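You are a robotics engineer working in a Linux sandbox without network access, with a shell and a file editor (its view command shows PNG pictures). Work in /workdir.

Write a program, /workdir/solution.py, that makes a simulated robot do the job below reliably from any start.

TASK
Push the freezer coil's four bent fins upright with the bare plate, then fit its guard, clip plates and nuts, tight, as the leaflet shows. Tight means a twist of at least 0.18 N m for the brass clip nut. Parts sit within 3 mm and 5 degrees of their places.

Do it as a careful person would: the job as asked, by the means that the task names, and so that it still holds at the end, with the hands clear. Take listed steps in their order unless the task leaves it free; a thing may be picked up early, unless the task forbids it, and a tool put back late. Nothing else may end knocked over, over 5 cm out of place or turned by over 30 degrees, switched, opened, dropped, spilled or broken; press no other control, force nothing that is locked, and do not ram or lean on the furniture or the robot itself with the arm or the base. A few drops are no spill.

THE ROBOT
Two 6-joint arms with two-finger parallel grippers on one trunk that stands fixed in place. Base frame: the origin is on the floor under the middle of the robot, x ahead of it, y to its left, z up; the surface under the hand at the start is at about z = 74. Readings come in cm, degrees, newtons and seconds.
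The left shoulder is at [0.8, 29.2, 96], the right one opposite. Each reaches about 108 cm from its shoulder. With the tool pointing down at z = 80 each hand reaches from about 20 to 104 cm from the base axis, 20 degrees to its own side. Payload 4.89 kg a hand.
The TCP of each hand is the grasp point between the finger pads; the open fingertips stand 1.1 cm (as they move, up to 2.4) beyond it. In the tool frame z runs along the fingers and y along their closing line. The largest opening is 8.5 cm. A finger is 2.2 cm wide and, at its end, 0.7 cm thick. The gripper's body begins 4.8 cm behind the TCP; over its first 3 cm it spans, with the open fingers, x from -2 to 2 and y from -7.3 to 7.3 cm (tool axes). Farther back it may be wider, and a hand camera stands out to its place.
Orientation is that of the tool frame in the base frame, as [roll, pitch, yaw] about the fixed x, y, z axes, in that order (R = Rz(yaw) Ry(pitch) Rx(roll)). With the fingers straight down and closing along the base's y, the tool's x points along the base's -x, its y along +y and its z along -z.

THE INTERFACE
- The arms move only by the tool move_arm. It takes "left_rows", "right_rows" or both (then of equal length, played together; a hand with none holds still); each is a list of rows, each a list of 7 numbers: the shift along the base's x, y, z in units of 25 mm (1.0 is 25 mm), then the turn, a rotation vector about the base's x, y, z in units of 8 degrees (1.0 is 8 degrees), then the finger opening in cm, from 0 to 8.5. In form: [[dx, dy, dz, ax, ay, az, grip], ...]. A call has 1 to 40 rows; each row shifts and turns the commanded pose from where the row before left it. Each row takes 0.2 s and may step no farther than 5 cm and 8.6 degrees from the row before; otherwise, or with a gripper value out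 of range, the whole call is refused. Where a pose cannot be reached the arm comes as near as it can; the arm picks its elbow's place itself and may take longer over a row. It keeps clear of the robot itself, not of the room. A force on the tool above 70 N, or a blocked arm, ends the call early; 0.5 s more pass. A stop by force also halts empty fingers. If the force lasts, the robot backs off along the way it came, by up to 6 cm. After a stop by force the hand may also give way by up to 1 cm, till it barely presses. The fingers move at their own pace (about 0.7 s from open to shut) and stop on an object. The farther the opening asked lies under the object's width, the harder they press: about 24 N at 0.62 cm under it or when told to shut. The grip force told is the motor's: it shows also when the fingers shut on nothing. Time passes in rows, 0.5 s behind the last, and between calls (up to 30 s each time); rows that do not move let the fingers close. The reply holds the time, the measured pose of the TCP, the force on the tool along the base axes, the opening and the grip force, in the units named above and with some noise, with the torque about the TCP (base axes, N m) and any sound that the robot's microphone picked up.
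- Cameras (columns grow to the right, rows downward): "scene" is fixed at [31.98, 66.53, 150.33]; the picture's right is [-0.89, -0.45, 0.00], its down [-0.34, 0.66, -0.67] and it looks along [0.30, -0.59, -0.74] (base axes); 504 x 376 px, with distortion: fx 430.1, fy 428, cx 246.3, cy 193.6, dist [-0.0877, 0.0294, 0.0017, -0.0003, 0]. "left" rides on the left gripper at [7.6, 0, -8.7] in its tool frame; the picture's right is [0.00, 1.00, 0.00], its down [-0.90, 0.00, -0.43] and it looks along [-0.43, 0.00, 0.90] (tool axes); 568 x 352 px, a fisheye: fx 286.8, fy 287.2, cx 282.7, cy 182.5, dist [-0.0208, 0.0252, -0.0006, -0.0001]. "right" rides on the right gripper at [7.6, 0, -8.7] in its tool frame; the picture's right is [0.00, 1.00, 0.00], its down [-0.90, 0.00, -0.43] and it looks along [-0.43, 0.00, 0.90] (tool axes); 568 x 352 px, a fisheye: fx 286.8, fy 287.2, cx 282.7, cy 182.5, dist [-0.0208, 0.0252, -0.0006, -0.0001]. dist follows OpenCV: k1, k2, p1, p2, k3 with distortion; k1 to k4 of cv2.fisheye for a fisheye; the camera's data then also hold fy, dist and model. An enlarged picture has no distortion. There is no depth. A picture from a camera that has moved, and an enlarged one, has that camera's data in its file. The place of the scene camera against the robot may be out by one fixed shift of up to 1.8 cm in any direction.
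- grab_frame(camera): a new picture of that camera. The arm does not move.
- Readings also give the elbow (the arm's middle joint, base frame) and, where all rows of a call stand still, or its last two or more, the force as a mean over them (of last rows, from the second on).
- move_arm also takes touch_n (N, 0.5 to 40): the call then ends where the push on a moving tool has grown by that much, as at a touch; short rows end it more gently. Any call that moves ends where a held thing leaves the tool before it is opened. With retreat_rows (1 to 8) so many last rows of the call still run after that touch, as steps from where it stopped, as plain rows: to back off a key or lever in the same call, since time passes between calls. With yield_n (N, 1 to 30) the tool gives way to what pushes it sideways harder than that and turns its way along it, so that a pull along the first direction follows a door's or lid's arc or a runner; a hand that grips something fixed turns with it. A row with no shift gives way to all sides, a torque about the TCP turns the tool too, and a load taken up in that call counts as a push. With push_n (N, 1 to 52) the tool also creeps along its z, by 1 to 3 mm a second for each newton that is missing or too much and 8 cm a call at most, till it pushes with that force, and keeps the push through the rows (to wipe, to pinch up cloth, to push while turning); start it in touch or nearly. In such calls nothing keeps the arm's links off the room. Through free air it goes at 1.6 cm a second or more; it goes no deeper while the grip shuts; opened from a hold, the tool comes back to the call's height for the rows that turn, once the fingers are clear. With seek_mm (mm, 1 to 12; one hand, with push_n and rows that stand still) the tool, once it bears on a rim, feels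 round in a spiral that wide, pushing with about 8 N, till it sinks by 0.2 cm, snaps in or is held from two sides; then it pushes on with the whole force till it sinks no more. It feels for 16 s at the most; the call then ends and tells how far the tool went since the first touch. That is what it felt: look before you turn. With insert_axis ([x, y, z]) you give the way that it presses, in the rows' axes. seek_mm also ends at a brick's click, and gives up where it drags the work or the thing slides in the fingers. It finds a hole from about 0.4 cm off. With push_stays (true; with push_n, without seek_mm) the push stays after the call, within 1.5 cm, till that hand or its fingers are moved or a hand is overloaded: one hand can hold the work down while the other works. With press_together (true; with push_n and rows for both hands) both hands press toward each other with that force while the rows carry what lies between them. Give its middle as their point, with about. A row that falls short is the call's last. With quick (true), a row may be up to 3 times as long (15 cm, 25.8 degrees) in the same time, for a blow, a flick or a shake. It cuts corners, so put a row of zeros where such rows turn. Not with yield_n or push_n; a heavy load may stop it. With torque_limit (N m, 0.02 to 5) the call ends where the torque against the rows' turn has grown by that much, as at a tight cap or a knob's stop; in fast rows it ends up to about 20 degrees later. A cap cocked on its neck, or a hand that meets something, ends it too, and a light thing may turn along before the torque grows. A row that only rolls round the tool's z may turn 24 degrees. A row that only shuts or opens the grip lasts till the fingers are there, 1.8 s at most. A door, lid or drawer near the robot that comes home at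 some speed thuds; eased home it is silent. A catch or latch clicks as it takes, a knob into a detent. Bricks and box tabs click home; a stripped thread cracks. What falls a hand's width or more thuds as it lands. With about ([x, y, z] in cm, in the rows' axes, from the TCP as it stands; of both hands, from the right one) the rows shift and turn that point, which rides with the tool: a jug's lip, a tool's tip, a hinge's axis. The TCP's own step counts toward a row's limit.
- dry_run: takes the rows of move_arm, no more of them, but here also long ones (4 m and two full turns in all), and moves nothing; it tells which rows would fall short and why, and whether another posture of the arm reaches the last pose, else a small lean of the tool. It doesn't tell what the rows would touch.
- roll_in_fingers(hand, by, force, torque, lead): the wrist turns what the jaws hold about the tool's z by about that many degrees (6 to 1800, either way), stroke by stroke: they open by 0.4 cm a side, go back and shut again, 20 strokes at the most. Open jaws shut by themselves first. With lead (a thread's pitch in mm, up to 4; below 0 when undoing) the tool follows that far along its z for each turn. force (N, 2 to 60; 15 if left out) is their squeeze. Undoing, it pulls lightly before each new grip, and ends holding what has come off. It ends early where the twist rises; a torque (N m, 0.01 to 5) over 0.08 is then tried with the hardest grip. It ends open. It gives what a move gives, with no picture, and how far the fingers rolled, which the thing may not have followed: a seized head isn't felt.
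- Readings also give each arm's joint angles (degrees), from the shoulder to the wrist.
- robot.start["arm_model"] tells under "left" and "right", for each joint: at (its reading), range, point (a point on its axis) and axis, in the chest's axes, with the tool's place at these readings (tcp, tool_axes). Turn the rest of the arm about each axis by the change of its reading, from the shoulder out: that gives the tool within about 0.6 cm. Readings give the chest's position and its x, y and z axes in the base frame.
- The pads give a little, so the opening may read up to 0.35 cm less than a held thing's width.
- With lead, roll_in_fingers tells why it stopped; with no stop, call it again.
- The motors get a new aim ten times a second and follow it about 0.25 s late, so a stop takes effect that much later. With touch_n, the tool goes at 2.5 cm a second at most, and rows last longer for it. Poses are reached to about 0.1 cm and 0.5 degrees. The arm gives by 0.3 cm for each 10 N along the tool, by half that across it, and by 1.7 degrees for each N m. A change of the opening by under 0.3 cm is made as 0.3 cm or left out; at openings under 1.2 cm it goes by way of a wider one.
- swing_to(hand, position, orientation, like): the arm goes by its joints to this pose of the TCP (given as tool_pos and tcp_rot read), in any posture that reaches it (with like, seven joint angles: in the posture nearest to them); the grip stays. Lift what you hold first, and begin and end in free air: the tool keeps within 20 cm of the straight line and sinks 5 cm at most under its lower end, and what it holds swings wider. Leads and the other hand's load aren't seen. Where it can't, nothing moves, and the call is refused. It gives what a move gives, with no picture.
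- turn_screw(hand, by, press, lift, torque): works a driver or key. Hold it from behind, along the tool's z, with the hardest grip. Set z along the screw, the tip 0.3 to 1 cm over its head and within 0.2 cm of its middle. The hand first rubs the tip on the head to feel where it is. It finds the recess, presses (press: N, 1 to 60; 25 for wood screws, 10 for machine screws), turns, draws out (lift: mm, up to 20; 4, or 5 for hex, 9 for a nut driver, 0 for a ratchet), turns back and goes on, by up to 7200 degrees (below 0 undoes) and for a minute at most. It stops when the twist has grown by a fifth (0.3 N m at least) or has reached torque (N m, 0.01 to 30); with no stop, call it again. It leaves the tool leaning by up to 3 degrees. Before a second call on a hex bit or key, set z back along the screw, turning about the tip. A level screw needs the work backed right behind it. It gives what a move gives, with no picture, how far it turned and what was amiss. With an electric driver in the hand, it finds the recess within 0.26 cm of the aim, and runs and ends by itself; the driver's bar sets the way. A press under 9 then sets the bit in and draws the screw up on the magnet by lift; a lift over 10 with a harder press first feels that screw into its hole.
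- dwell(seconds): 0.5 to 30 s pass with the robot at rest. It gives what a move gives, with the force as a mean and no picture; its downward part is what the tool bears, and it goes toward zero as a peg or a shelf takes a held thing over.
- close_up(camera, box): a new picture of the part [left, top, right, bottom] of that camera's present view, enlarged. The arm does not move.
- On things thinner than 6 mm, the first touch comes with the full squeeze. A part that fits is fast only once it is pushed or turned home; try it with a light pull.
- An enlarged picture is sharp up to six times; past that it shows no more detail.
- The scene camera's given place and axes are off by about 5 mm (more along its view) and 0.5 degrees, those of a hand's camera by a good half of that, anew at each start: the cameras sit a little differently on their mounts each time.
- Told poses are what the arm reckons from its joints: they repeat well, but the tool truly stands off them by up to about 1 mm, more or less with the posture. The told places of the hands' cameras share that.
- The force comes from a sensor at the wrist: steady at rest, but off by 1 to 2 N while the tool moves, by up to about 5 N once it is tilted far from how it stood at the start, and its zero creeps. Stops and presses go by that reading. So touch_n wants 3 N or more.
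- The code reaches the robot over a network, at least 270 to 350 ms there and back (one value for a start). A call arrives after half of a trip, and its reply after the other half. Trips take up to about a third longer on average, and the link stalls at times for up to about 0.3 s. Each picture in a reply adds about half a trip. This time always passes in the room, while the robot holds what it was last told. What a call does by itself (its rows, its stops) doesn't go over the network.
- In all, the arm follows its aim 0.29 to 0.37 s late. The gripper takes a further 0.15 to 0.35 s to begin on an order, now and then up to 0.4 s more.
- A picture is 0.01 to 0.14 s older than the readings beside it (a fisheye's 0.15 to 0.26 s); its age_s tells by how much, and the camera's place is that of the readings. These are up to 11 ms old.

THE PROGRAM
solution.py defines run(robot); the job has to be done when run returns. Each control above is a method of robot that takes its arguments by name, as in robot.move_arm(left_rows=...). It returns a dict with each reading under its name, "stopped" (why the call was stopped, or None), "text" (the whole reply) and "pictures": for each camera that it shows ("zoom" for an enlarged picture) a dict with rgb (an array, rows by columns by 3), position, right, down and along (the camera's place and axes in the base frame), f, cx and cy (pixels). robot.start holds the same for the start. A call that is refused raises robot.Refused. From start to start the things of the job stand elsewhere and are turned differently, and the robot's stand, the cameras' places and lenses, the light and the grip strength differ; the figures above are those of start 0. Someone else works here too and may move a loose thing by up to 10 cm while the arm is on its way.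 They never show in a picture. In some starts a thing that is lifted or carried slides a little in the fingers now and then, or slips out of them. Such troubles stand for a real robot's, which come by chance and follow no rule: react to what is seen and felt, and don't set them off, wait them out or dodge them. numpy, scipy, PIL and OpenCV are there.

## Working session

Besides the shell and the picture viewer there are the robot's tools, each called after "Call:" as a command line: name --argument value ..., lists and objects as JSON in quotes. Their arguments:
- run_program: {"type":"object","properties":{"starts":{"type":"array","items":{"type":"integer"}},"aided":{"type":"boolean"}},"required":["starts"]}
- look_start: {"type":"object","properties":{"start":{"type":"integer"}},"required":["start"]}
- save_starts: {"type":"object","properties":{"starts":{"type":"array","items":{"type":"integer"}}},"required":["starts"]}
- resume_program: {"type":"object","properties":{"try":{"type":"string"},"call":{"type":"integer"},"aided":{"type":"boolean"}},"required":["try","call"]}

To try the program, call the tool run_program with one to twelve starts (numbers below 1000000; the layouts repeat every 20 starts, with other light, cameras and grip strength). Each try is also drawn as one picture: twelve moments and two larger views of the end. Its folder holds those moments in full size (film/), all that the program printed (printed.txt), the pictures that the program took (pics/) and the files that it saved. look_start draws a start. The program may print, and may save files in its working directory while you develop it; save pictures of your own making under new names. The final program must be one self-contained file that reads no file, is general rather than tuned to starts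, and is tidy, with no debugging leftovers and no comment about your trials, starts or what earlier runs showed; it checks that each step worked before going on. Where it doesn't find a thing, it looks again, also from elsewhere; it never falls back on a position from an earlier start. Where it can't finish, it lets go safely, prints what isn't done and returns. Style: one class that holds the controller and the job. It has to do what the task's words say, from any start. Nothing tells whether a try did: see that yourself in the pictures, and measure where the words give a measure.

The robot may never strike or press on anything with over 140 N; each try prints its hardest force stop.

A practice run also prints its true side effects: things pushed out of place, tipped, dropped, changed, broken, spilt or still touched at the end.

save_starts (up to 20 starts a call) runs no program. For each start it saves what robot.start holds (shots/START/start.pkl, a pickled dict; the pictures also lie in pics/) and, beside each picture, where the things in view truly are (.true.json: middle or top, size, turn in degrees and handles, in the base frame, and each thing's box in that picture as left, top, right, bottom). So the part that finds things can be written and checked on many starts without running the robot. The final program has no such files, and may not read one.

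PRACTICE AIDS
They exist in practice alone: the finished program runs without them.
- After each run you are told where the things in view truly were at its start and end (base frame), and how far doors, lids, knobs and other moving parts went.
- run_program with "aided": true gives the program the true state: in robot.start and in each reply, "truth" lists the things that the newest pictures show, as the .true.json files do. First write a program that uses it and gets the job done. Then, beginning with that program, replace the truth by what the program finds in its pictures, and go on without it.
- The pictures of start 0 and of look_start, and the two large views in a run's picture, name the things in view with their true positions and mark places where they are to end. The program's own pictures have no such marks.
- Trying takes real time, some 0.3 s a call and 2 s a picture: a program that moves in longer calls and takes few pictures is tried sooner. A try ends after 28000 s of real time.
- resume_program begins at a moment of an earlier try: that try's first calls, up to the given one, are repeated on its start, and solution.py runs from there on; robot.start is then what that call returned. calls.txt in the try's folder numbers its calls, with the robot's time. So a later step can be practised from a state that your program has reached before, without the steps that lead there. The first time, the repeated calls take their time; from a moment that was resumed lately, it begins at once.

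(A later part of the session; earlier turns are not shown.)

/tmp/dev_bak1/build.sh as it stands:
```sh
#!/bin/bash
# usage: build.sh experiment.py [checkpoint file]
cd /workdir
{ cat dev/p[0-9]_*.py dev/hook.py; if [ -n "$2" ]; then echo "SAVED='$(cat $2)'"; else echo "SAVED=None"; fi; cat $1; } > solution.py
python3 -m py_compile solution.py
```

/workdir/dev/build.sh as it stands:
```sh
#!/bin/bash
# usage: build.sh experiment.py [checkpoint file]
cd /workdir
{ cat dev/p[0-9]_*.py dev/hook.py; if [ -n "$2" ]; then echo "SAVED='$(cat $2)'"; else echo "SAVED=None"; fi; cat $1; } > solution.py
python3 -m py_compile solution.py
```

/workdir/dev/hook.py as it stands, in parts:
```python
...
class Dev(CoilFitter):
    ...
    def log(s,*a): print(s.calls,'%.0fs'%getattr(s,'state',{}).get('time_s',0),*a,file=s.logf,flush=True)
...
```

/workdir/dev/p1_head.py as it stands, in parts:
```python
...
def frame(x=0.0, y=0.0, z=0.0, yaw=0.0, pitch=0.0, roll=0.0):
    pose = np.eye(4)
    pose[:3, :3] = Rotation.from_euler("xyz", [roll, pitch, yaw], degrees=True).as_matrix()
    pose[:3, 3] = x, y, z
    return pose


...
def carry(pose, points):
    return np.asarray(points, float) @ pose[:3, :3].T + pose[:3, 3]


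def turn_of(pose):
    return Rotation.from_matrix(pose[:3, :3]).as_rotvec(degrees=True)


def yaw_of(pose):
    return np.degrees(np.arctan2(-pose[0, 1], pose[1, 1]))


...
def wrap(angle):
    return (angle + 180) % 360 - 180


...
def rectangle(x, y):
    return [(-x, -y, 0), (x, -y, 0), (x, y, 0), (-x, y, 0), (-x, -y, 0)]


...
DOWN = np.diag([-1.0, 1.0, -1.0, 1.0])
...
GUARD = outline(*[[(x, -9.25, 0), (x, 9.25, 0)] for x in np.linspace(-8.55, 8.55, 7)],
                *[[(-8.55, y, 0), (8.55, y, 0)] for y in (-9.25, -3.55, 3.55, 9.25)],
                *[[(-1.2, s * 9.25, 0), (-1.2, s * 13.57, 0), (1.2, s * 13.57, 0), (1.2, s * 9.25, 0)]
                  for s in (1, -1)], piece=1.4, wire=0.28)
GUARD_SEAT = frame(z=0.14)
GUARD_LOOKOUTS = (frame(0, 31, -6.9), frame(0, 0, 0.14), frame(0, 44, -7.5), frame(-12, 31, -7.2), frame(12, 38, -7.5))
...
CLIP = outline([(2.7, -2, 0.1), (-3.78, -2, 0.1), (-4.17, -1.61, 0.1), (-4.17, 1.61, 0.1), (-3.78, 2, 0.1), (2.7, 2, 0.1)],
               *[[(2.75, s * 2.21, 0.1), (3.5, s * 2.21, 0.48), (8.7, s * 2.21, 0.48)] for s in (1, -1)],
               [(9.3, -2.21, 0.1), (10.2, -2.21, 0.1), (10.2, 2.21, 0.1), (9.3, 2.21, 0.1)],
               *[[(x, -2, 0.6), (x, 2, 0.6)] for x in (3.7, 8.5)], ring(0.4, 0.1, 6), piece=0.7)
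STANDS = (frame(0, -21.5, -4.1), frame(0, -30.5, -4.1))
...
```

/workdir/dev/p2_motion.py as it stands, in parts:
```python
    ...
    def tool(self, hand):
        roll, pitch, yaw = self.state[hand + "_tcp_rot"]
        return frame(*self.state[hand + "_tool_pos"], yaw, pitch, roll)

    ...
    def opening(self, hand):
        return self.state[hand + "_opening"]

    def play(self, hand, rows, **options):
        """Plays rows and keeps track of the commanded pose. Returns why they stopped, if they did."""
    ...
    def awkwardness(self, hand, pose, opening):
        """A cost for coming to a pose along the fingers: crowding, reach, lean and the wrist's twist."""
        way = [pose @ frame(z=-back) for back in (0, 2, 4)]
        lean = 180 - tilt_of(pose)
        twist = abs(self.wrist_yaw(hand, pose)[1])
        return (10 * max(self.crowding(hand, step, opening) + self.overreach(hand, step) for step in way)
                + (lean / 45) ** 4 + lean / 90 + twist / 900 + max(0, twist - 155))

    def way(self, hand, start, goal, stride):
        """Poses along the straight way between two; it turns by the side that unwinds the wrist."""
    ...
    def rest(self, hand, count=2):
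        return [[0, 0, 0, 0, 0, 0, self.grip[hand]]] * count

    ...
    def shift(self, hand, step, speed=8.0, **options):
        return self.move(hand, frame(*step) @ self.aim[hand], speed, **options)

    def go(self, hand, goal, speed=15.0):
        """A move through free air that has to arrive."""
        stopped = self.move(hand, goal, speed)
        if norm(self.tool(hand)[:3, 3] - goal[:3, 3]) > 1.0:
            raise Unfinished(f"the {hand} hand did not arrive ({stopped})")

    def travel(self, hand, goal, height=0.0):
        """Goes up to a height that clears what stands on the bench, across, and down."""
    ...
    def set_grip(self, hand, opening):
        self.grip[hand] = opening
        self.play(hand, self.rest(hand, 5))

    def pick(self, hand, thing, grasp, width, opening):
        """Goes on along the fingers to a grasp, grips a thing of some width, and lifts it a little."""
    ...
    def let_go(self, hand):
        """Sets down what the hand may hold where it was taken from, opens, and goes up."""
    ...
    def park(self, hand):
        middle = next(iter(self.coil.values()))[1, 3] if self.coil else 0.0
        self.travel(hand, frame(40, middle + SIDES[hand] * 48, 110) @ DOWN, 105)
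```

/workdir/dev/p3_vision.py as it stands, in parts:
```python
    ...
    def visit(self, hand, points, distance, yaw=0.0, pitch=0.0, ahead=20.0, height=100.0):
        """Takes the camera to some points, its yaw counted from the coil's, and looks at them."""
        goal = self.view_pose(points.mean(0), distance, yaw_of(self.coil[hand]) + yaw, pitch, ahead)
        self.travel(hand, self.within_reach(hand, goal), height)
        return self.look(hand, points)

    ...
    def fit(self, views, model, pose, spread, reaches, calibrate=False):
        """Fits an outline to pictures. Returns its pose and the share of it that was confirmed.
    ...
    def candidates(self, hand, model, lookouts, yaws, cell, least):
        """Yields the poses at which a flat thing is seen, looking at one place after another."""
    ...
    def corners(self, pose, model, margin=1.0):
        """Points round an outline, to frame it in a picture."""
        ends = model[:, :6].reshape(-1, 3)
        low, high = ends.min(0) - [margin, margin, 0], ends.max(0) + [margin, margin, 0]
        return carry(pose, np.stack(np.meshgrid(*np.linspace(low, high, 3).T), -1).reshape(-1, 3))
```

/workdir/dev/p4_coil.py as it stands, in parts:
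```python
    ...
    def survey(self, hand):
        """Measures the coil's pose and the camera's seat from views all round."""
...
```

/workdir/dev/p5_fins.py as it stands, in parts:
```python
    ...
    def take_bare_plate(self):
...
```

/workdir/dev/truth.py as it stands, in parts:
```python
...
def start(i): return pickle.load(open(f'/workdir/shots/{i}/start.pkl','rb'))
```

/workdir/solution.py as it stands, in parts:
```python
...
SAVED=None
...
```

View /tmp/a.png

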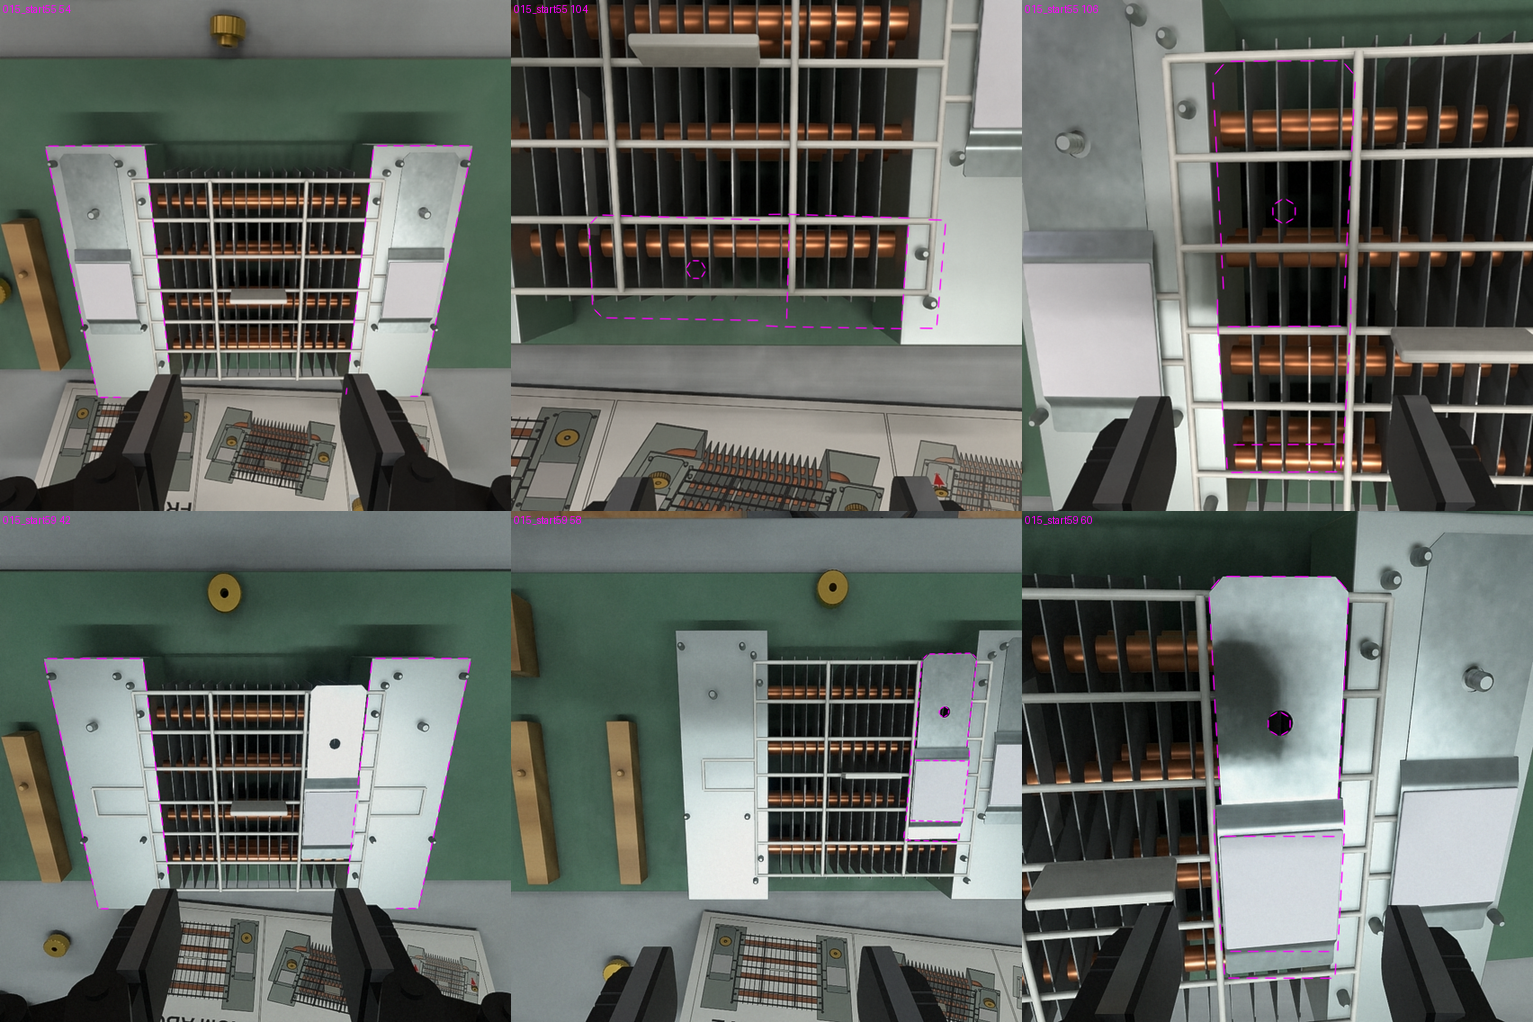

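```bash
cd /workdir && cat > /tmp/drop.py <<'E'

def run(robot):
    s=Dev(robot,SAVED)
    seed=int(abs(robot.start['left_tool_pos'][1]*100+robot.start['right_tool_pos'][0]*1000)); rng=np.random.default_rng(seed)
    def drop(h,goals,u,name,speed=15):
        poses=[s.aim[h].copy()]
        for g in goals: poses+=s.way(h,poses[-1],g,0.2*speed)[1:]
        k=min(len(poses)-1,int(round(u*(len(poses)-1)))+2)
        op=s.opening(h)+1.3
        rows=[[*(b-a)[:3,3]/2.5,*turn_of(b@inv(a))/8,s.grip[h] if i<k-2 else op] for i,(a,b) in enumerate(zip(poses[:k],poses[1:k+1]))]
        s.grip[h]=op; s.play(h,rows+s.rest(h,6)); 
        C=s.coil[h]; p=(inv(C)@s.tool(h))[:3,3]; s.held=None
        s.set_grip(h,8.5 if name!='plate' else 5); s.shift(h,(0,0,6))
        pts=carry(C@frame(p[0],p[1],-3),rectangle(16,16)); n=s.nv+1
        for yaw,pitch,ahead in((0,-10,12),(90,15,22),(-90,15,22),(0,15,22)): s.visit(h,pts,42,yaw,pitch,ahead,102)
        T=[(t['name'][:12],np.round(carry(inv(C),t['centre']),1).tolist(),round(wrap(t['yaw']-yaw_of(C))),t['tilt']) for t in s.state.get('truth',[]) if name in t['name']] 
        s.log('DROP',name,n,np.round(p,1).tolist(),T)
    s.park('right'); s.survey('left'); s.park('left'); s.survey('right')
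    h='right';C=s.coil[h]
    for k in(1,0):
      try:
        clip=C@STANDS[k]
        view=s.visit(h,s.corners(clip,CLIP,2),24,0,-10,12,95)
        clip,share=s.fit([view],CLIP,clip,(0.3,0.3,0.2,1,1,3),(0.5,0.25,0.1))
        if share<.65: continue
        hold=frame(3.35,0,2.25)@DOWN
        s.travel(h,clip@hold@frame(z=-6)); s.set_grip(h,5.6); s.go(h,clip@hold@frame(z=-2))
        s.pick(h,clip,clip@hold,4.4,5.6)
        t=rng.choice([-90,90])
        at=lambda y,z,yaw: C@frame(3,y,z+2.25,yaw)@DOWN
        if k==1 and seed%3==0: drop(h,[at(-26,-1.6,t)],rng.uniform(.2,.8),'clip',8)
        else:
            s.go(h,at(-26,-1.6,t),8); s.go(h,at(-26,3.3,t),8); drop(h,[at(-8,3.3,t)],rng.uniform(0,.7),'clip')
      except Unfinished as e: s.log('U',e); s.let_go(h)
    try:
        s.take_bare_plate(); s.shift(h,(0,0,5))
        drop(h,[C@frame(-2,12.6,2.2)@inv(s.held)],rng.uniform(0,1),'bare')
    except Unfinished as e: s.log('U',e); s.let_go(h)
    s.park(h); h='left';C=s.coil[h]
    try:
        guard=next(s.candidates("left", GUARD, GUARD_LOOKOUTS, np.arange(-90, 90, 2.0), 0.2, 0.6))
        hold = min((frame(z=2.9, yaw=turn) @ DOWN for turn in (90, -90)),key=lambda hold: s.awkwardness("left", guard @ hold, 2.4))
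        s.travel("left", guard @ hold @ frame(z=-6), 95); s.set_grip(h,2.4); s.go(h,guard@hold@frame(z=-3)); s.pick(h,guard,guard@hold,.4,2.4)
        seat = min((C @ GUARD_SEAT @ frame(yaw=turn) for turn in (0, 180)),key=lambda seat: abs(yaw_of(seat @ hold) - yaw_of(s.aim["left"])))
        s.go(h,frame(z=88.5-s.aim[h][2,3])@s.aim[h])
        drop(h,[seat@frame(z=3.5)@hold],rng.uniform(.1,.7),'guard')
    except (Unfinished,StopIteration) as e: s.log('U',e)
E
dev/build.sh /tmp/drop.py
```

```text
(no output)
```

Call:
run_program --starts '[60,61,62,64,65,66,69,70,71,76]' --aided true

```text
start 60: the program ran to its end; ended at 336 s after 145 calls; force stops 0; side effects: none; picture: runs/016_start60/film.png
truly, at the start (base frame, cm): wire guard middle [72.1, 32.7, 76.2], turned -97.0 degrees; padded clip plate middle [65.1, -24.4, 78.0], turned -9.0 degrees; padded clip plate middle [63.7, -33.3, 78.0], turned -9.0 degrees; brass clip nut middle [74.5, -32.6, 74.8], turned -55.0 degrees; brass clip nut middle [49.6, -12.2, 75.7], turned -172.0 degrees; standing bare plate middle [49.4, -30.7, 82.1], turned 81.0 degrees; first bent freezer fin middle [61.9, 2.6, 80.7], turned to 22.0 degrees (shut 0.0, open 33.0); folded work shirt middle [56.8, -59.5, 76.9], turned -98.0 degrees; third bent freezer fin middle [62.1, -3.9, 80.7], turned to 22.0 degrees (shut 0.0, open 33.0); folded work shirt middle [58.6, -59.2, 74.9], turned -100.0 degrees; second bent freezer fin middle [70.0, -2.1, 80.7], turned to 22.0 degrees (shut 0.0, open 33.0); freezer coil middle [65.6, -2.7, 78.9], turned -99.0 degrees; fourth bent freezer fin middle [68.2, -8.5, 80.7], turned to 22.0 degrees (shut 0.0, open 33.0); green kit board middle [63.1, -2.3, 76.2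], turned -99.0 degrees
truly, at the end (base frame, cm): wire guard middle [70.1, 23.3, 79.6], turned -98.0 degrees; padded clip plate middle [64.8, -25.8, 77.8], turned -29.0 degrees; padded clip plate middle [64.9, -25.9, 78.4], turned -103.0 degrees; brass clip nut middle [74.5, -32.6, 74.8], turned -55.0 degrees; brass clip nut middle [49.6, -12.2, 75.7], turned -172.0 degrees; standing bare plate middle [59.2, -4.3, 86.3], turned 81.0 degrees; first bent freezer fin middle [61.9, 2.6, 80.7], turned to 22.0 degrees (shut 0.0, open 33.0); third bent freezer fin middle [62.1, -3.9, 80.7], turned to 22.0 degrees (shut 0.0, open 33.0); folded work shirt middle [56.8, -59.5, 76.9], turned -98.0 degrees; second bent freezer fin middle [70.0, -2.1, 80.7], turned to 22.0 degrees (shut 0.0, open 33.0); freezer coil middle [65.6, -2.7, 78.9], turned -99.0 degrees; folded work shirt middle [58.6, -59.2, 74.9], turned -100.0 degrees; fourth bent freezer fin middle [68.2, -8.5, 80.7], turned to 22.0 degrees (shut 0.0, open 33.0); green kit board middle [63.1, -2.3, 76.2], turned -99.0 degrees
truly, parts that move: first bent freezer fin turns from 0 (shut) to 33 (open) degrees: 22 at the start, 22 to 22 on the way, 22 at the end; third bent freezer fin turns from 0 (shut) to 33 (open) degrees: 22 at the start, 22 to 22 on the way, 22 at the end; second bent freezer fin turns from 0 (shut) to 33 (open) degrees: 22 at the start, 22 to 22 on the way, 22 at the end; fourth bent freezer fin turns from 0 (shut) to 33 (open) degrees: 22 at the start, 22 to 22 on the way, 22 at the end

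start 61: the program ran to its end; ended at 337 s after 154 calls; force stops 0; side effects: none; picture: runs/016_start61/film.png
truly, at the start (base frame, cm): wire guard middle [65.0, 36.2, 76.2], turned -155.0 degrees; padded clip plate middle [75.4, -18.7, 78.0], turned 10.0 degrees; padded clip plate middle [76.9, -27.6, 78.0], turned 10.0 degrees; brass clip nut middle [83.5, -31.1, 75.7], turned 137.0 degrees; brass clip nut middle [58.0, -26.4, 75.7], turned 5.0 degrees; first bent freezer fin middle [63.5, 5.8, 80.7], turned to 22.0 degrees (shut 0.0, open 33.0); standing bare plate middle [62.6, -29.8, 82.1], turned 100.0 degrees; third bent freezer fin middle [65.8, -0.3, 80.7], turned to 22.0 degrees (shut 0.0, open 33.0); second bent freezer fin middle [72.7, 4.0, 80.7], turned to 22.0 degrees (shut 0.0, open 33.0); freezer coil middle [68.7, 2.0, 78.9], turned -80.0 degrees; fourth bent freezer fin middle [73.1, -2.6, 80.7], turned to 22.0 degrees (shut 0.0, open 33.0); green kit board middle [66.2, 1.5, 76.2], turned -80.0 degrees; folded work shirt middle [79.0, -54.5, 76.9], turned -79.0 degrees; folded work shirt middle [80.6, -53.7, 74.9], turned -81.0 degrees
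truly, at the end (base frame, cm): wire guard middle [65.8, 28.3, 76.4], turned -140.0 degrees; padded clip plate middle [75.4, -18.6, 78.0], turned 12.0 degrees; padded clip plate middle [66.0, -17.6, 76.6], turned 27.0 degrees; brass clip nut middle [83.5, -31.1, 75.7], turned 137.0 degrees; brass clip nut middle [58.0, -26.4, 75.7], turned 5.0 degrees; first bent freezer fin middle [63.5, 5.8, 80.7], turned to 22.0 degrees (shut 0.0, open 33.0); standing bare plate middle [63.4, -2.6, 86.3], turned 100.0 degrees; second bent freezer fin middle [72.7, 4.0, 80.7], turned to 22.0 degrees (shut 0.0, open 33.0); freezer coil middle [68.7, 2.0, 78.9], turned -80.0 degrees; fourth bent freezer fin middle [73.1, -2.6, 80.7], turned to 22.0 degrees (shut 0.0, open 33.0); green kit board middle [66.2, 1.5, 76.2], turned -80.0 degrees
truly, parts that move: first bent freezer fin turns from 0 (shut) to 33 (open) degrees: 22 at the start, 22 to 22 on the way, 22 at the end; third bent freezer fin turns from 0 (shut) to 33 (open) degrees: 22 at the start, 22 to 22 on the way, 22 at the end; second bent freezer fin turns from 0 (shut) to 33 (open) degrees: 22 at the start, 22 to 22 on the way, 22 at the end; fourth bent freezer fin turns from 0 (shut) to 33 (open) degrees: 22 at the start, 22 to 22 on the way, 22 at the end

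start 62: the program ran to its end; ended at 338 s after 153 calls; force stops 0; side effects: none; picture: runs/016_start62/film.png
truly, at the start (base frame, cm): wire guard middle [68.2, 34.1, 76.2], turned -139.0 degrees; padded clip plate middle [70.1, -21.6, 78.0], turned -4.0 degrees; padded clip plate middle [69.5, -30.6, 78.0], turned -4.0 degrees; brass clip nut middle [51.2, -15.5, 75.7], turned 126.0 degrees; brass clip nut middle [59.4, -25.3, 75.7], turned 160.0 degrees; standing bare plate middle [55.0, -29.2, 82.1], turned 86.0 degrees; folded work shirt middle [64.8, -57.2, 76.9], turned -93.0 degrees; folded work shirt middle [66.5, -56.9, 74.9], turned -96.0 degrees; first bent freezer fin middle [64.7, 5.0, 80.7], turned to 22.0 degrees (shut 0.0, open 33.0); third bent freezer fin middle [65.4, -1.4, 80.7], turned to 22.0 degrees (shut 0.0, open 33.0); second bent freezer fin middle [73.1, 1.0, 80.7], turned to 22.0 degrees (shut 0.0, open 33.0); freezer coil middle [68.8, 0.0, 78.9], turned -94.0 degrees; fourth bent freezer fin middle [71.9, -5.5, 80.7], turned to 22.0 degrees (shut 0.0, open 33.0); green kit board middle [66.3, 0.2, 76.2], turned -94.0 degrees
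truly, at the end (base frame, cm): wire guard middle [68.9, 22.1, 80.7], turned -124.0 degrees; padded clip plate middle [70.1, -21.6, 78.0], turned -4.0 degrees; padded clip plate middle [69.7, -22.8, 78.5], turned -94.0 degrees; brass clip nut middle [51.2, -15.5, 75.7], turned 126.0 degrees; brass clip nut middle [59.4, -25.3, 75.7], turned 160.0 degrees; standing bare plate middle [62.9, -2.1, 86.3], turned 86.0 degrees; first bent freezer fin middle [64.7, 5.0, 80.7], turned to 22.0 degrees (shut 0.0, open 33.0); third bent freezer fin middle [65.4, -1.4, 80.7], turned to 22.0 degrees (shut 0.0, open 33.0); freezer coil middle [68.8, 0.0, 78.9], turned -94.0 degrees; second bent freezer fin middle [73.1, 1.0, 80.7], turned to 22.0 degrees (shut 0.0, open 33.0); fourth bent freezer fin middle [71.9, -5.5, 80.7], turned to 22.0 degrees (shut 0.0, open 33.0); green kit board middle [66.3, 0.2, 76.2], turned -94.0 degrees; folded work shirt middle [64.8, -57.2, 76.9], turned -93.0 degrees; folded work shirt middle [66.5, -56.9, 74.9], turned -96.0 degrees
truly, parts that move: first bent freezer fin turns from 0 (shut) to 33 (open) degrees: 22 at the start, 22 to 22 on the way, 22 at the end; third bent freezer fin turns from 0 (shut) to 33 (open) degrees: 22 at the start, 22 to 22 on the way, 22 at the end; second bent freezer fin turns from 0 (shut) to 33 (open) degrees: 22 at the start, 22 to 22 on the way, 22 at the end; fourth bent freezer fin turns from 0 (shut) to 33 (open) degrees: 22 at the start, 22 to 22 on the way, 22 at the end

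start 64: the program ran to its end; ended at 297 s after 141 calls; force stops 0; side effects: none; picture: runs/016_start64/film.png
truly, at the start (base frame, cm): wire guard middle [48.1, 23.8, 76.2], turned -1.0 degrees; padded clip plate middle [53.0, -24.3, 78.0], turned -1.0 degrees; padded clip plate middle [52.9, -33.3, 78.0], turned -1.0 degrees; brass clip nut middle [58.2, -37.3, 75.7], turned -171.0 degrees; brass clip nut middle [35.2, -15.9, 75.7], turned -40.0 degrees; second bent freezer fin middle [54.5, -1.5, 80.7], turned to 22.0 degrees (shut 0.0, open 33.0); first bent freezer fin middle [45.9, 1.9, 80.7], turned to 22.0 degrees (shut 0.0, open 33.0); third bent freezer fin middle [47.0, -4.5, 80.7], turned to 22.0 degrees (shut 0.0, open 33.0); fourth bent freezer fin middle [53.8, -8.2, 80.7], turned to 22.0 degrees (shut 0.0, open 33.0); freezer coil middle [50.3, -2.8, 78.9], turned -91.0 degrees; freezer coil leaflet middle [75.8, 1.7, 87.3], turned -89.0 degrees; standing bare plate middle [38.4, -32.8, 82.1], turned 89.0 degrees; folded work shirt middle [49.9, -60.2, 76.9], turned -89.0 degrees; green kit board middle [47.8, -2.8, 76.2], turned -91.0 degrees; folded work shirt middle [51.6, -59.7, 74.9], turned -92.0 degrees
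truly, at the end (base frame, cm): wire guard middle [48.0, 17.4, 81.1], turned 24.0 degrees; padded clip plate middle [53.9, -24.3, 78.0], turned 82.0 degrees; padded clip plate middle [52.9, -39.2, 75.2], turned -20.0 degrees; brass clip nut middle [58.2, -37.3, 75.7], turned -171.0 degrees; brass clip nut middle [35.2, -15.9, 75.7], turned -40.0 degrees; first bent freezer fin middle [45.9, 1.9, 80.7], turned to 22.0 degrees (shut 0.0, open 33.0); standing bare plate middle [38.4, -32.8, 82.1], turned 89.0 degrees; third bent freezer fin middle [47.0, -4.5, 80.7], turned to 22.0 degrees (shut 0.0, open 33.0); folded work shirt middle [49.9, -60.2, 76.9], turned -89.0 degrees; freezer coil middle [50.3, -2.8, 78.9], turned -91.0 degrees; second bent freezer fin middle [54.5, -1.5, 80.7], turned to 22.0 degrees (shut 0.0, open 33.0); folded work shirt middle [51.6, -59.7, 74.9], turned -92.0 degrees; fourth bent freezer fin middle [53.8, -8.2, 80.7], turned to 22.0 degrees (shut 0.0, open 33.0); green kit board middle [47.8, -2.8, 76.2], turned -91.0 degrees
truly, parts that move: second bent freezer fin turns from 0 (shut) to 33 (open) degrees: 22 at the start, 22 to 22 on the way, 22 at the end; first bent freezer fin turns from 0 (shut) to 33 (open) degrees: 22 at the start, 22 to 22 on the way, 22 at the end; third bent freezer fin turns from 0 (shut) to 33 (open) degrees: 22 at the start, 22 to 22 on the way, 22 at the end; fourth bent freezer fin turns from 0 (shut) to 33 (open) degrees: 22 at the start, 22 to 22 on the way, 22 at the end

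start 65: the program ran to its end; ended at 362 s after 167 calls; force stops 0; side effects: none; picture: runs/016_start65/film.png
truly, at the start (base frame, cm): wire guard middle [57.8, 27.4, 76.2], turned -7.0 degrees; padded clip plate middle [57.3, -21.0, 78.0], turned -7.0 degrees; padded clip plate middle [56.2, -29.9, 78.0], turned -7.0 degrees; brass clip nut middle [39.7, 6.0, 75.2], turned 72.0 degrees; brass clip nut middle [39.2, -22.6, 75.7], turned -117.0 degrees; first bent freezer fin middle [53.2, 5.9, 80.7], turned to 22.0 degrees (shut 0.0, open 33.0); standing bare plate middle [41.8, -27.8, 82.1], turned 83.0 degrees; second bent freezer fin middle [61.4, 1.5, 80.7], turned to 22.0 degrees (shut 0.0, open 33.0); third bent freezer fin middle [53.6, -0.5, 80.7], turned to 22.0 degrees (shut 0.0, open 33.0); freezer coil middle [57.0, 0.7, 78.9], turned -97.0 degrees; fourth bent freezer fin middle [59.8, -5.0, 80.7], turned to 22.0 degrees (shut 0.0, open 33.0); green kit board middle [54.5, 1.0, 76.2], turned -97.0 degrees; freezer coil leaflet middle [84.5, -0.2, 87.3], turned -95.0 degrees
truly, at the end (base frame, cm): wire guard middle [58.1, 22.1, 80.7], turned -25.0 degrees; padded clip plate middle [57.9, -20.4, 79.2], turned 83.0 degrees; padded clip plate middle [57.4, -26.2, 76.0], turned 165.0 degrees; brass clip nut middle [39.7, 6.0, 75.2], turned 73.0 degrees; brass clip nut middle [39.2, -22.6, 75.7], turned -117.0 degrees; first bent freezer fin middle [53.2, 5.9, 80.7], turned to 22.0 degrees (shut 0.0, open 33.0); standing bare plate middle [48.6, -3.0, 82.2], turned 87.0 degrees; third bent freezer fin middle [53.6, -0.5, 80.7], turned to 22.0 degrees (shut 0.0, open 33.0); folded work shirt middle [50.2, -56.3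, 76.9], turned -96.0 degrees; folded work shirt middle [52.0, -56.0, 74.9], turned -99.0 degrees; freezer coil middle [57.0, 0.7, 78.9], turned -97.0 degrees; second bent freezer fin middle [61.4, 1.5, 80.7], turned to 22.0 degrees (shut 0.0, open 33.0); green kit board middle [54.5, 1.0, 76.2], turned -97.0 degrees; fourth bent freezer fin middle [59.8, -5.0, 80.7], turned to 22.0 degrees (shut 0.0, open 33.0)
truly, parts that move: first bent freezer fin turns from 0 (shut) to 33 (open) degrees: 22 at the start, 22 to 22 on the way, 22 at the end; second bent freezer fin turns from 0 (shut) to 33 (open) degrees: 22 at the start, 22 to 22 on the way, 22 at the end; third bent freezer fin turns from 0 (shut) to 33 (open) degrees: 22 at the start, 22 to 22 on the way, 22 at the end; fourth bent freezer fin turns from 0 (shut) to 33 (open) degrees: 22 at the start, 22 to 22 on the way, 22 at the end

start 66: the program ran to its end; ended at 336 s after 154 calls; force stops 0; side effects: none; picture: runs/016_start66/film.png
truly, at the start (base frame, cm): wire guard middle [51.2, 27.9, 76.2], turned 12.0 degrees; padded clip plate middle [66.4, -18.1, 78.0], turned 12.0 degrees; padded clip plate middle [68.2, -26.9, 78.0], turned 12.0 degrees; brass clip nut middle [70.4, -22.4, 75.7], turned 13.0 degrees; brass clip nut middle [78.6, -27.2, 75.0], turned -130.0 degrees; standing bare plate middle [54.0, -29.5, 82.1], turned 102.0 degrees; first bent freezer fin middle [53.8, 6.0, 80.7], turned to 22.0 degrees (shut 0.0, open 33.0); second bent freezer fin middle [63.0, 4.5, 80.7], turned to 22.0 degrees (shut 0.0, open 33.0); third bent freezer fin middle [56.2, 0.0, 80.7], turned to 22.0 degrees (shut 0.0, open 33.0); fourth bent freezer fin middle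 [63.6, -2.1, 80.7], turned to 22.0 degrees (shut 0.0, open 33.0); freezer coil middle [59.1, 2.4, 78.9], turned -78.0 degrees; green kit board middle [56.6, 1.8, 76.2], turned -78.0 degrees; freezer coil leaflet middle [84.8, 3.4, 87.3], turned -84.0 degrees; folded work shirt middle [71.1, -53.8, 76.9], turned -77.0 degrees; folded work shirt middle [72.7, -52.9, 74.9], turned -80.0 degrees
truly, at the end (base frame, cm): wire guard middle [57.1, 9.1, 83.7], turned -55.0 degrees; padded clip plate middle [66.4, -18.2, 78.0], turned 12.0 degrees; padded clip plate middle [66.8, -20.1, 78.5], turned -83.0 degrees; brass clip nut middle [70.4, -22.4, 75.7], turned 13.0 degrees; brass clip nut middle [78.6, -27.2, 75.0], turned -130.0 degrees; first bent freezer fin middle [53.8, 6.0, 80.7], turned to 22.0 degrees (shut 0.0, open 33.0); third bent freezer fin middle [56.2, 0.0, 80.7], turned to 22.0 degrees (shut 0.0, open 33.0); freezer coil middle [59.1, 2.4, 78.9], turned -78.0 degrees; second bent freezer fin middle [63.0, 4.5, 80.7], turned to 22.0 degrees (shut 0.0, open 33.0); fourth bent freezer fin middle [63.6, -2.1, 80.7], turned to 22.0 degrees (shut 0.0, open 33.0); green kit board middle [56.6, 1.8, 76.2], turned -78.0 degrees; standing bare plate middle [62.1, -15.0, 77.5], turned 13.0 degrees
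truly, parts that move: first bent freezer fin turns from 0 (shut) to 33 (open) degrees: 22 at the start, 22 to 22 on the way, 22 at the end; second bent freezer fin turns from 0 (shut) to 33 (open) degrees: 22 at the start, 22 to 22 on the way, 22 at the end; third bent freezer fin turns from 0 (shut) to 33 (open) degrees: 22 at the start, 22 to 22 on the way, 22 at the end; fourth bent freezer fin turns from 0 (shut) to 33 (open) degrees: 22 at the start, 22 to 22 on the way, 22 at the end

start 69: the program ran to its end; ended at 351 s after 162 calls; force stops 0; side effects: none; picture: runs/016_start69/film.png
truly, at the start (base frame, cm): wire guard middle [61.0, 30.6, 76.2], turned 88.0 degrees; padded clip plate middle [63.1, -24.6, 78.0], turned -6.0 degrees; padded clip plate middle [62.1, -33.6, 78.0], turned -6.0 degrees; brass clip nut middle [45.5, -3.8, 75.7], turned 101.0 degrees; brass clip nut middle [48.6, 1.4, 75.7], turned 7.0 degrees; first bent freezer fin middle [58.5, 2.2, 80.7], turned to 22.0 degrees (shut 0.0, open 33.0); second bent freezer fin middle [66.8, -2.1, 80.7], turned to 22.0 degrees (shut 0.0, open 33.0); third bent freezer fin middle [59.0, -4.3, 80.7], turned to 22.0 degrees (shut 0.0, open 33.0); standing bare plate middle [47.8, -31.7, 82.1], turned 84.0 degrees; freezer coil middle [62.4, -2.9, 78.9], turned -96.0 degrees; fourth bent freezer fin middle [65.4, -8.6, 80.7], turned to 22.0 degrees (shut 0.0, open 33.0); green kit board middle [60.0, -2.7, 76.2], turned -96.0 degrees; freezer coil leaflet middle [90.4, 2.4, 87.3], turned -106.0 degrees; short return bend middle [81.1, 49.1, 76.7], turned -96.0 degrees
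truly, at the end (base frame, cm): wire guard middle [62.1, 5.5, 84.0], turned 85.0 degrees; padded clip plate middle [63.1, -24.6, 78.0], turned -6.0 degrees; padded clip plate middle [61.5, -19.9, 81.4], turned -75.0 degrees; brass clip nut middle [45.5, -3.8, 75.7], turned 101.0 degrees; brass clip nut middle [48.6, 1.4, 75.7], turned 7.0 degrees; first bent freezer fin middle [58.5, 2.2, 80.7], turned to 22.0 degrees (shut 0.0, open 33.0); third bent freezer fin middle [59.0, -4.3, 80.7], turned to 22.0 degrees (shut 0.0, open 33.0); freezer coil middle [62.4, -2.9, 78.9], turned -96.0 degrees; second bent freezer fin middle [66.8, -2.1, 80.7], turned to 22.0 degrees (shut 0.0, open 33.0); fourth bent freezer fin middle [65.4, -8.6, 80.7], turned to 22.0 degrees (shut 0.0, open 33.0); green kit board middle [60.0, -2.7, 76.2], turned -96.0 degrees; folded work shirt middle [56.6, -60.0, 76.9], turned -95.0 degrees; folded work shirt middle [58.4, -59.7, 74.9], turned -98.0 degrees; standing bare plate middle [56.3, -27.6, 75.1], turned -11.0 degrees
truly, parts that move: first bent freezer fin turns from 0 (shut) to 33 (open) degrees: 22 at the start, 22 to 22 on the way, 22 at the end; second bent freezer fin turns from 0 (shut) to 33 (open) degrees: 22 at the start, 22 to 22 on the way, 22 at the end; third bent freezer fin turns from 0 (shut) to 33 (open) degrees: 22 at the start, 22 to 22 on the way, 22 at the end; fourth bent freezer fin turns from 0 (shut) to 33 (open) degrees: 22 at the start, 22 to 22 on the way, 22 at the end

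start 70: the program ran to its end; ended at 338 s after 152 calls; force stops 0; side effects: none; picture: runs/016_start70/film.png
truly, at the start (base frame, cm): wire guard middle [46.1, 46.3, 76.2], turned 115.0 degrees; padded clip plate middle [49.8, -11.3, 78.0], turned -3.0 degrees; padded clip plate middle [49.4, -20.2, 78.0], turned -3.0 degrees; brass clip nut middle [33.0, 4.3, 75.7], turned -74.0 degrees; brass clip nut middle [50.4, -15.2, 75.7], turned -94.0 degrees; first bent freezer fin middle [43.6, 15.3, 80.7], turned to 22.0 degrees (shut 0.0, open 33.0); second bent freezer fin middle [52.2, 11.5, 80.7], turned to 22.0 degrees (shut 0.0, open 33.0); third bent freezer fin middle [44.5, 8.8, 80.7], turned to 22.0 degrees (shut 0.0, open 33.0); freezer coil middle [47.9, 10.4, 78.9], turned -93.0 degrees; freezer coil leaflet middle [74.1, 12.3, 87.3], turned -88.0 degrees; fourth bent freezer fin middle [51.1, 4.9, 80.7], turned to 22.0 degrees (shut 0.0, open 33.0); green kit board middle [45.4, 10.5, 76.2], turned -93.0 degrees; standing bare plate middle [34.9, -19.2, 82.1], turned 87.0 degrees; short return bend middle [63.4, 63.4, 76.7], turned -93.0 degrees; folded work shirt middle [45.4, -47.0, 76.9], turned -92.0 degrees
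truly, at the end (base frame, cm): wire guard middle [46.8, 27.4, 82.5], turned 105.0 degrees; padded clip plate middle [49.9, -11.3, 78.0], turned -3.0 degrees; padded clip plate middle [48.6, -5.2, 82.2], turned 80.0 degrees; brass clip nut middle [33.0, 4.3, 75.7], turned -74.0 degrees; brass clip nut middle [50.4, -15.2, 75.7], turned -94.0 degrees; standing bare plate middle [45.5, 17.5, 86.2], turned 88.0 degrees; first bent freezer fin middle [43.6, 15.3, 80.7], turned to 22.0 degrees (shut 0.0, open 33.0); third bent freezer fin middle [44.5, 8.8, 80.7], turned to 22.0 degrees (shut 0.0, open 33.0); folded work shirt middle [45.4, -47.0, 76.9], turned -92.0 degrees; freezer coil middle [47.9, 10.4, 78.9], turned -93.0 degrees; second bent freezer fin middle [52.2, 11.5, 80.7], turned to 22.0 degrees (shut 0.0, open 33.0); folded work shirt middle [47.2, -46.6, 74.9], turned -94.0 degrees; fourth bent freezer fin middle [51.1, 4.9, 80.7], turned to 22.0 degrees (shut 0.0, open 33.0); green kit board middle [45.4, 10.5, 76.2], turned -93.0 degrees
truly, parts that move: first bent freezer fin turns from 0 (shut) to 33 (open) degrees: 22 at the start, 22 to 22 on the way, 22 at the end; second bent freezer fin turns from 0 (shut) to 33 (open) degrees: 22 at the start, 22 to 22 on the way, 22 at the end; third bent freezer fin turns from 0 (shut) to 33 (open) degrees: 22 at the start, 22 to 22 on the way, 22 at the end; fourth bent freezer fin turns from 0 (shut) to 33 (open) degrees: 22 at the start, 22 to 22 on the way, 22 at the end

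start 71: the program ran to its end; ended at 263 s after 125 calls; force stops 0; side effects: none; picture: runs/016_start71/film.png
truly, at the start (base frame, cm): wire guard middle [51.3, 26.4, 76.2], turned -9.0 degrees; padded clip plate middle [49.5, -21.9, 78.0], turned -9.0 degrees; padded clip plate middle [48.1, -30.8, 78.0], turned -9.0 degrees; brass clip nut middle [48.1, -35.5, 75.7], turned 117.0 degrees; brass clip nut middle [33.3, 3.0, 75.7], turned -36.0 degrees; second bent freezer fin middle [54.2, 0.4, 80.7], turned to 22.0 degrees (shut 0.0, open 33.0); first bent freezer fin middle [46.1, 5.1, 80.7], turned to 22.0 degrees (shut 0.0, open 33.0); third bent freezer fin middle [46.3, -1.4, 80.7], turned to 22.0 degrees (shut 0.0, open 33.0); fourth bent freezer fin middle [52.5, -6.0, 80.7], turned to 22.0 degrees (shut 0.0, open 33.0); freezer coil middle [49.8, -0.2, 78.9], turned -99.0 degrees; standing bare plate middle [33.8, -28.3, 82.1], turned 81.0 degrees; freezer coil leaflet middle [77.6, -1.1, 87.3], turned -101.0 degrees; green kit board middle [47.3, 0.1, 76.2], turned -99.0 degrees; folded work shirt middle [41.4, -57.0, 76.9], turned -98.0 degrees; folded work shirt middle [43.2, -56.8, 74.9], turned -100.0 degrees; blue work shirt middle [86.5, -47.5, 77.5], its own corners (two of the hem, then the upper outer ends) [[91.6, -34.2, 74.2], [87.1, -56.0, 74.1], [92.7, -49.3, 74.2], [87.0, -38.7, 77.9]], the middle of its top edge [91.8, -44.8, 76.6], 15% lying open
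truly, at the end (base frame, cm): wire guard middle [50.6, 12.7, 83.8], turned 39.0 degrees; padded clip plate middle [49.5, -21.8, 78.0], turned -9.0 degrees; padded clip plate middle [48.7, -23.3, 78.3], turned -96.0 degrees; brass clip nut middle [48.1, -35.5, 75.7], turned 117.0 degrees; brass clip nut middle [33.3, 3.0, 75.7], turned -36.0 degrees; first bent freezer fin middle [46.1, 5.1, 80.7], turned to 22.0 degrees (shut 0.0, open 33.0); third bent freezer fin middle [46.3, -1.4, 80.7], turned to 22.0 degrees (shut 0.0, open 33.0); folded work shirt middle [41.4, -57.0, 76.9], turned -98.0 degrees; standing bare plate middle [33.8, -28.3, 82.1], turned 81.0 degrees; freezer coil middle [49.8, -0.2, 78.9], turned -99.0 degrees; second bent freezer fin middle [54.2, 0.4, 80.7], turned to 22.0 degrees (shut 0.0, open 33.0); folded work shirt middle [43.2, -56.8, 74.9], turned -100.0 degrees; fourth bent freezer fin middle [52.5, -6.0, 80.7], turned to 22.0 degrees (shut 0.0, open 33.0); green kit board middle [47.3, 0.1, 76.2], turned -99.0 degrees
truly, parts that move: second bent freezer fin turns from 0 (shut) to 33 (open) degrees: 22 at the start, 22 to 22 on the way, 22 at the end; first bent freezer fin turns from 0 (shut) to 33 (open) degrees: 22 at the start, 22 to 22 on the way, 22 at the end; third bent freezer fin turns from 0 (shut) to 33 (open) degrees: 22 at the start, 22 to 22 on the way, 22 at the end; fourth bent freezer fin turns from 0 (shut) to 33 (open) degrees: 22 at the start, 22 to 22 on the way, 22 at the end

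start 76: the program ran to its end; ended at 234 s after 112 calls; force stops 0; side effects: none; picture: runs/016_start76/film.png
truly, at the start (base frame, cm): wire guard middle [43.1, 31.6, 76.2], turned -75.0 degrees; padded clip plate middle [51.4, -25.3, 78.0], turned 2.0 degrees; padded clip plate middle [51.7, -34.3, 78.0], turned 2.0 degrees; brass clip nut middle [58.0, -38.9, 75.7], turned 5.0 degrees; brass clip nut middle [33.8, -17.3, 75.7], turned -126.0 degrees; second bent freezer fin middle [51.9, -2.4, 80.7], turned to 22.0 degrees (shut 0.0, open 33.0); freezer coil leaflet middle [75.7, -1.1, 87.3], turned -98.0 degrees; fourth bent freezer fin middle [51.4, -9.1, 80.7], turned to 22.0 degrees (shut 0.0, open 33.0); first bent freezer fin middle [43.0, 0.6, 80.7], turned to 22.0 degrees (shut 0.0, open 33.0); third bent freezer fin middle [44.5, -5.7, 80.7], turned to 22.0 degrees (shut 0.0, open 33.0); freezer coil middle [47.7, -3.9, 78.9], turned -88.0 degrees; folded work shirt middle [50.0, -61.2, 76.9], turned -87.0 degrees; folded work shirt middle [51.7, -60.7, 74.9], turned -89.0 degrees; green kit board middle [45.2, -4.0, 76.2], turned -88.0 degrees; standing bare plate middle [37.2, -34.5, 82.1], turned 92.0 degrees; blue work shirt middle [92.5, -43.4, 77.5], its own corners (two of the hem, then the upper outer ends) [[95.1, -29.4, 74.2], [94.7, -51.7, 74.1], [99.0, -44.1, 74.2], [91.4, -34.7, 77.9]], the middle of its top edge [97.3, -39.8, 76.6], 15% lying open
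truly, at the end (base frame, cm): wire guard middle [43.0, 31.6, 76.2], turned -75.0 degrees; padded clip plate middle [51.4, -25.4, 78.0], turned 2.0 degrees; padded clip plate middle [51.5, -30.3, 78.4], turned -53.0 degrees; brass clip nut middle [58.0, -38.9, 75.7], turned 5.0 degrees; brass clip nut middle [33.8, -17.3, 75.7], turned -126.0 degrees; short return bend middle [58.7, 50.2, 76.7], turned -88.0 degrees; short return bend middle [64.2, 50.4, 76.7], turned -88.0 degrees; short return bend middle [58.5, 57.8, 76.7], turned -88.0 degrees; first bent freezer fin middle [43.0, 0.6, 80.7], turned to 22.0 degrees (shut 0.0, open 33.0); standing bare plate middle [37.2, -34.5, 82.1], turned 92.0 degrees; short return bend middle [64.0, 58.0, 76.7], turned -88.0 degrees; tall crossover bend middle [69.6, 54.4, 77.6], turned -88.0 degrees; second bent freezer fin middle [51.9, -2.4, 80.7], turned to 22.0 degrees (shut 0.0, open 33.0); folded work shirt middle [50.0, -61.2, 76.9], turned -87.0 degrees; freezer coil middle [47.7, -3.9, 78.9], turned -88.0 degrees; third bent freezer fin middle [44.5, -5.7, 80.7], turned to 22.0 degrees (shut 0.0, open 33.0)
truly, parts that move: second bent freezer fin turns from 0 (shut) to 33 (open) degrees: 22 at the start, 22 to 22 on the way, 22 at the end; fourth bent freezer fin turns from 0 (shut) to 33 (open) degrees: 22 at the start, 22 to 22 on the way, 22 at the end; first bent freezer fin turns from 0 (shut) to 33 (open) degrees: 22 at the start, 22 to 22 on the way, 22 at the end; third bent freezer fin turns from 0 (shut) to 33 (open) degrees: 22 at the start, 22 to 22 on the way, 22 at the end
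```

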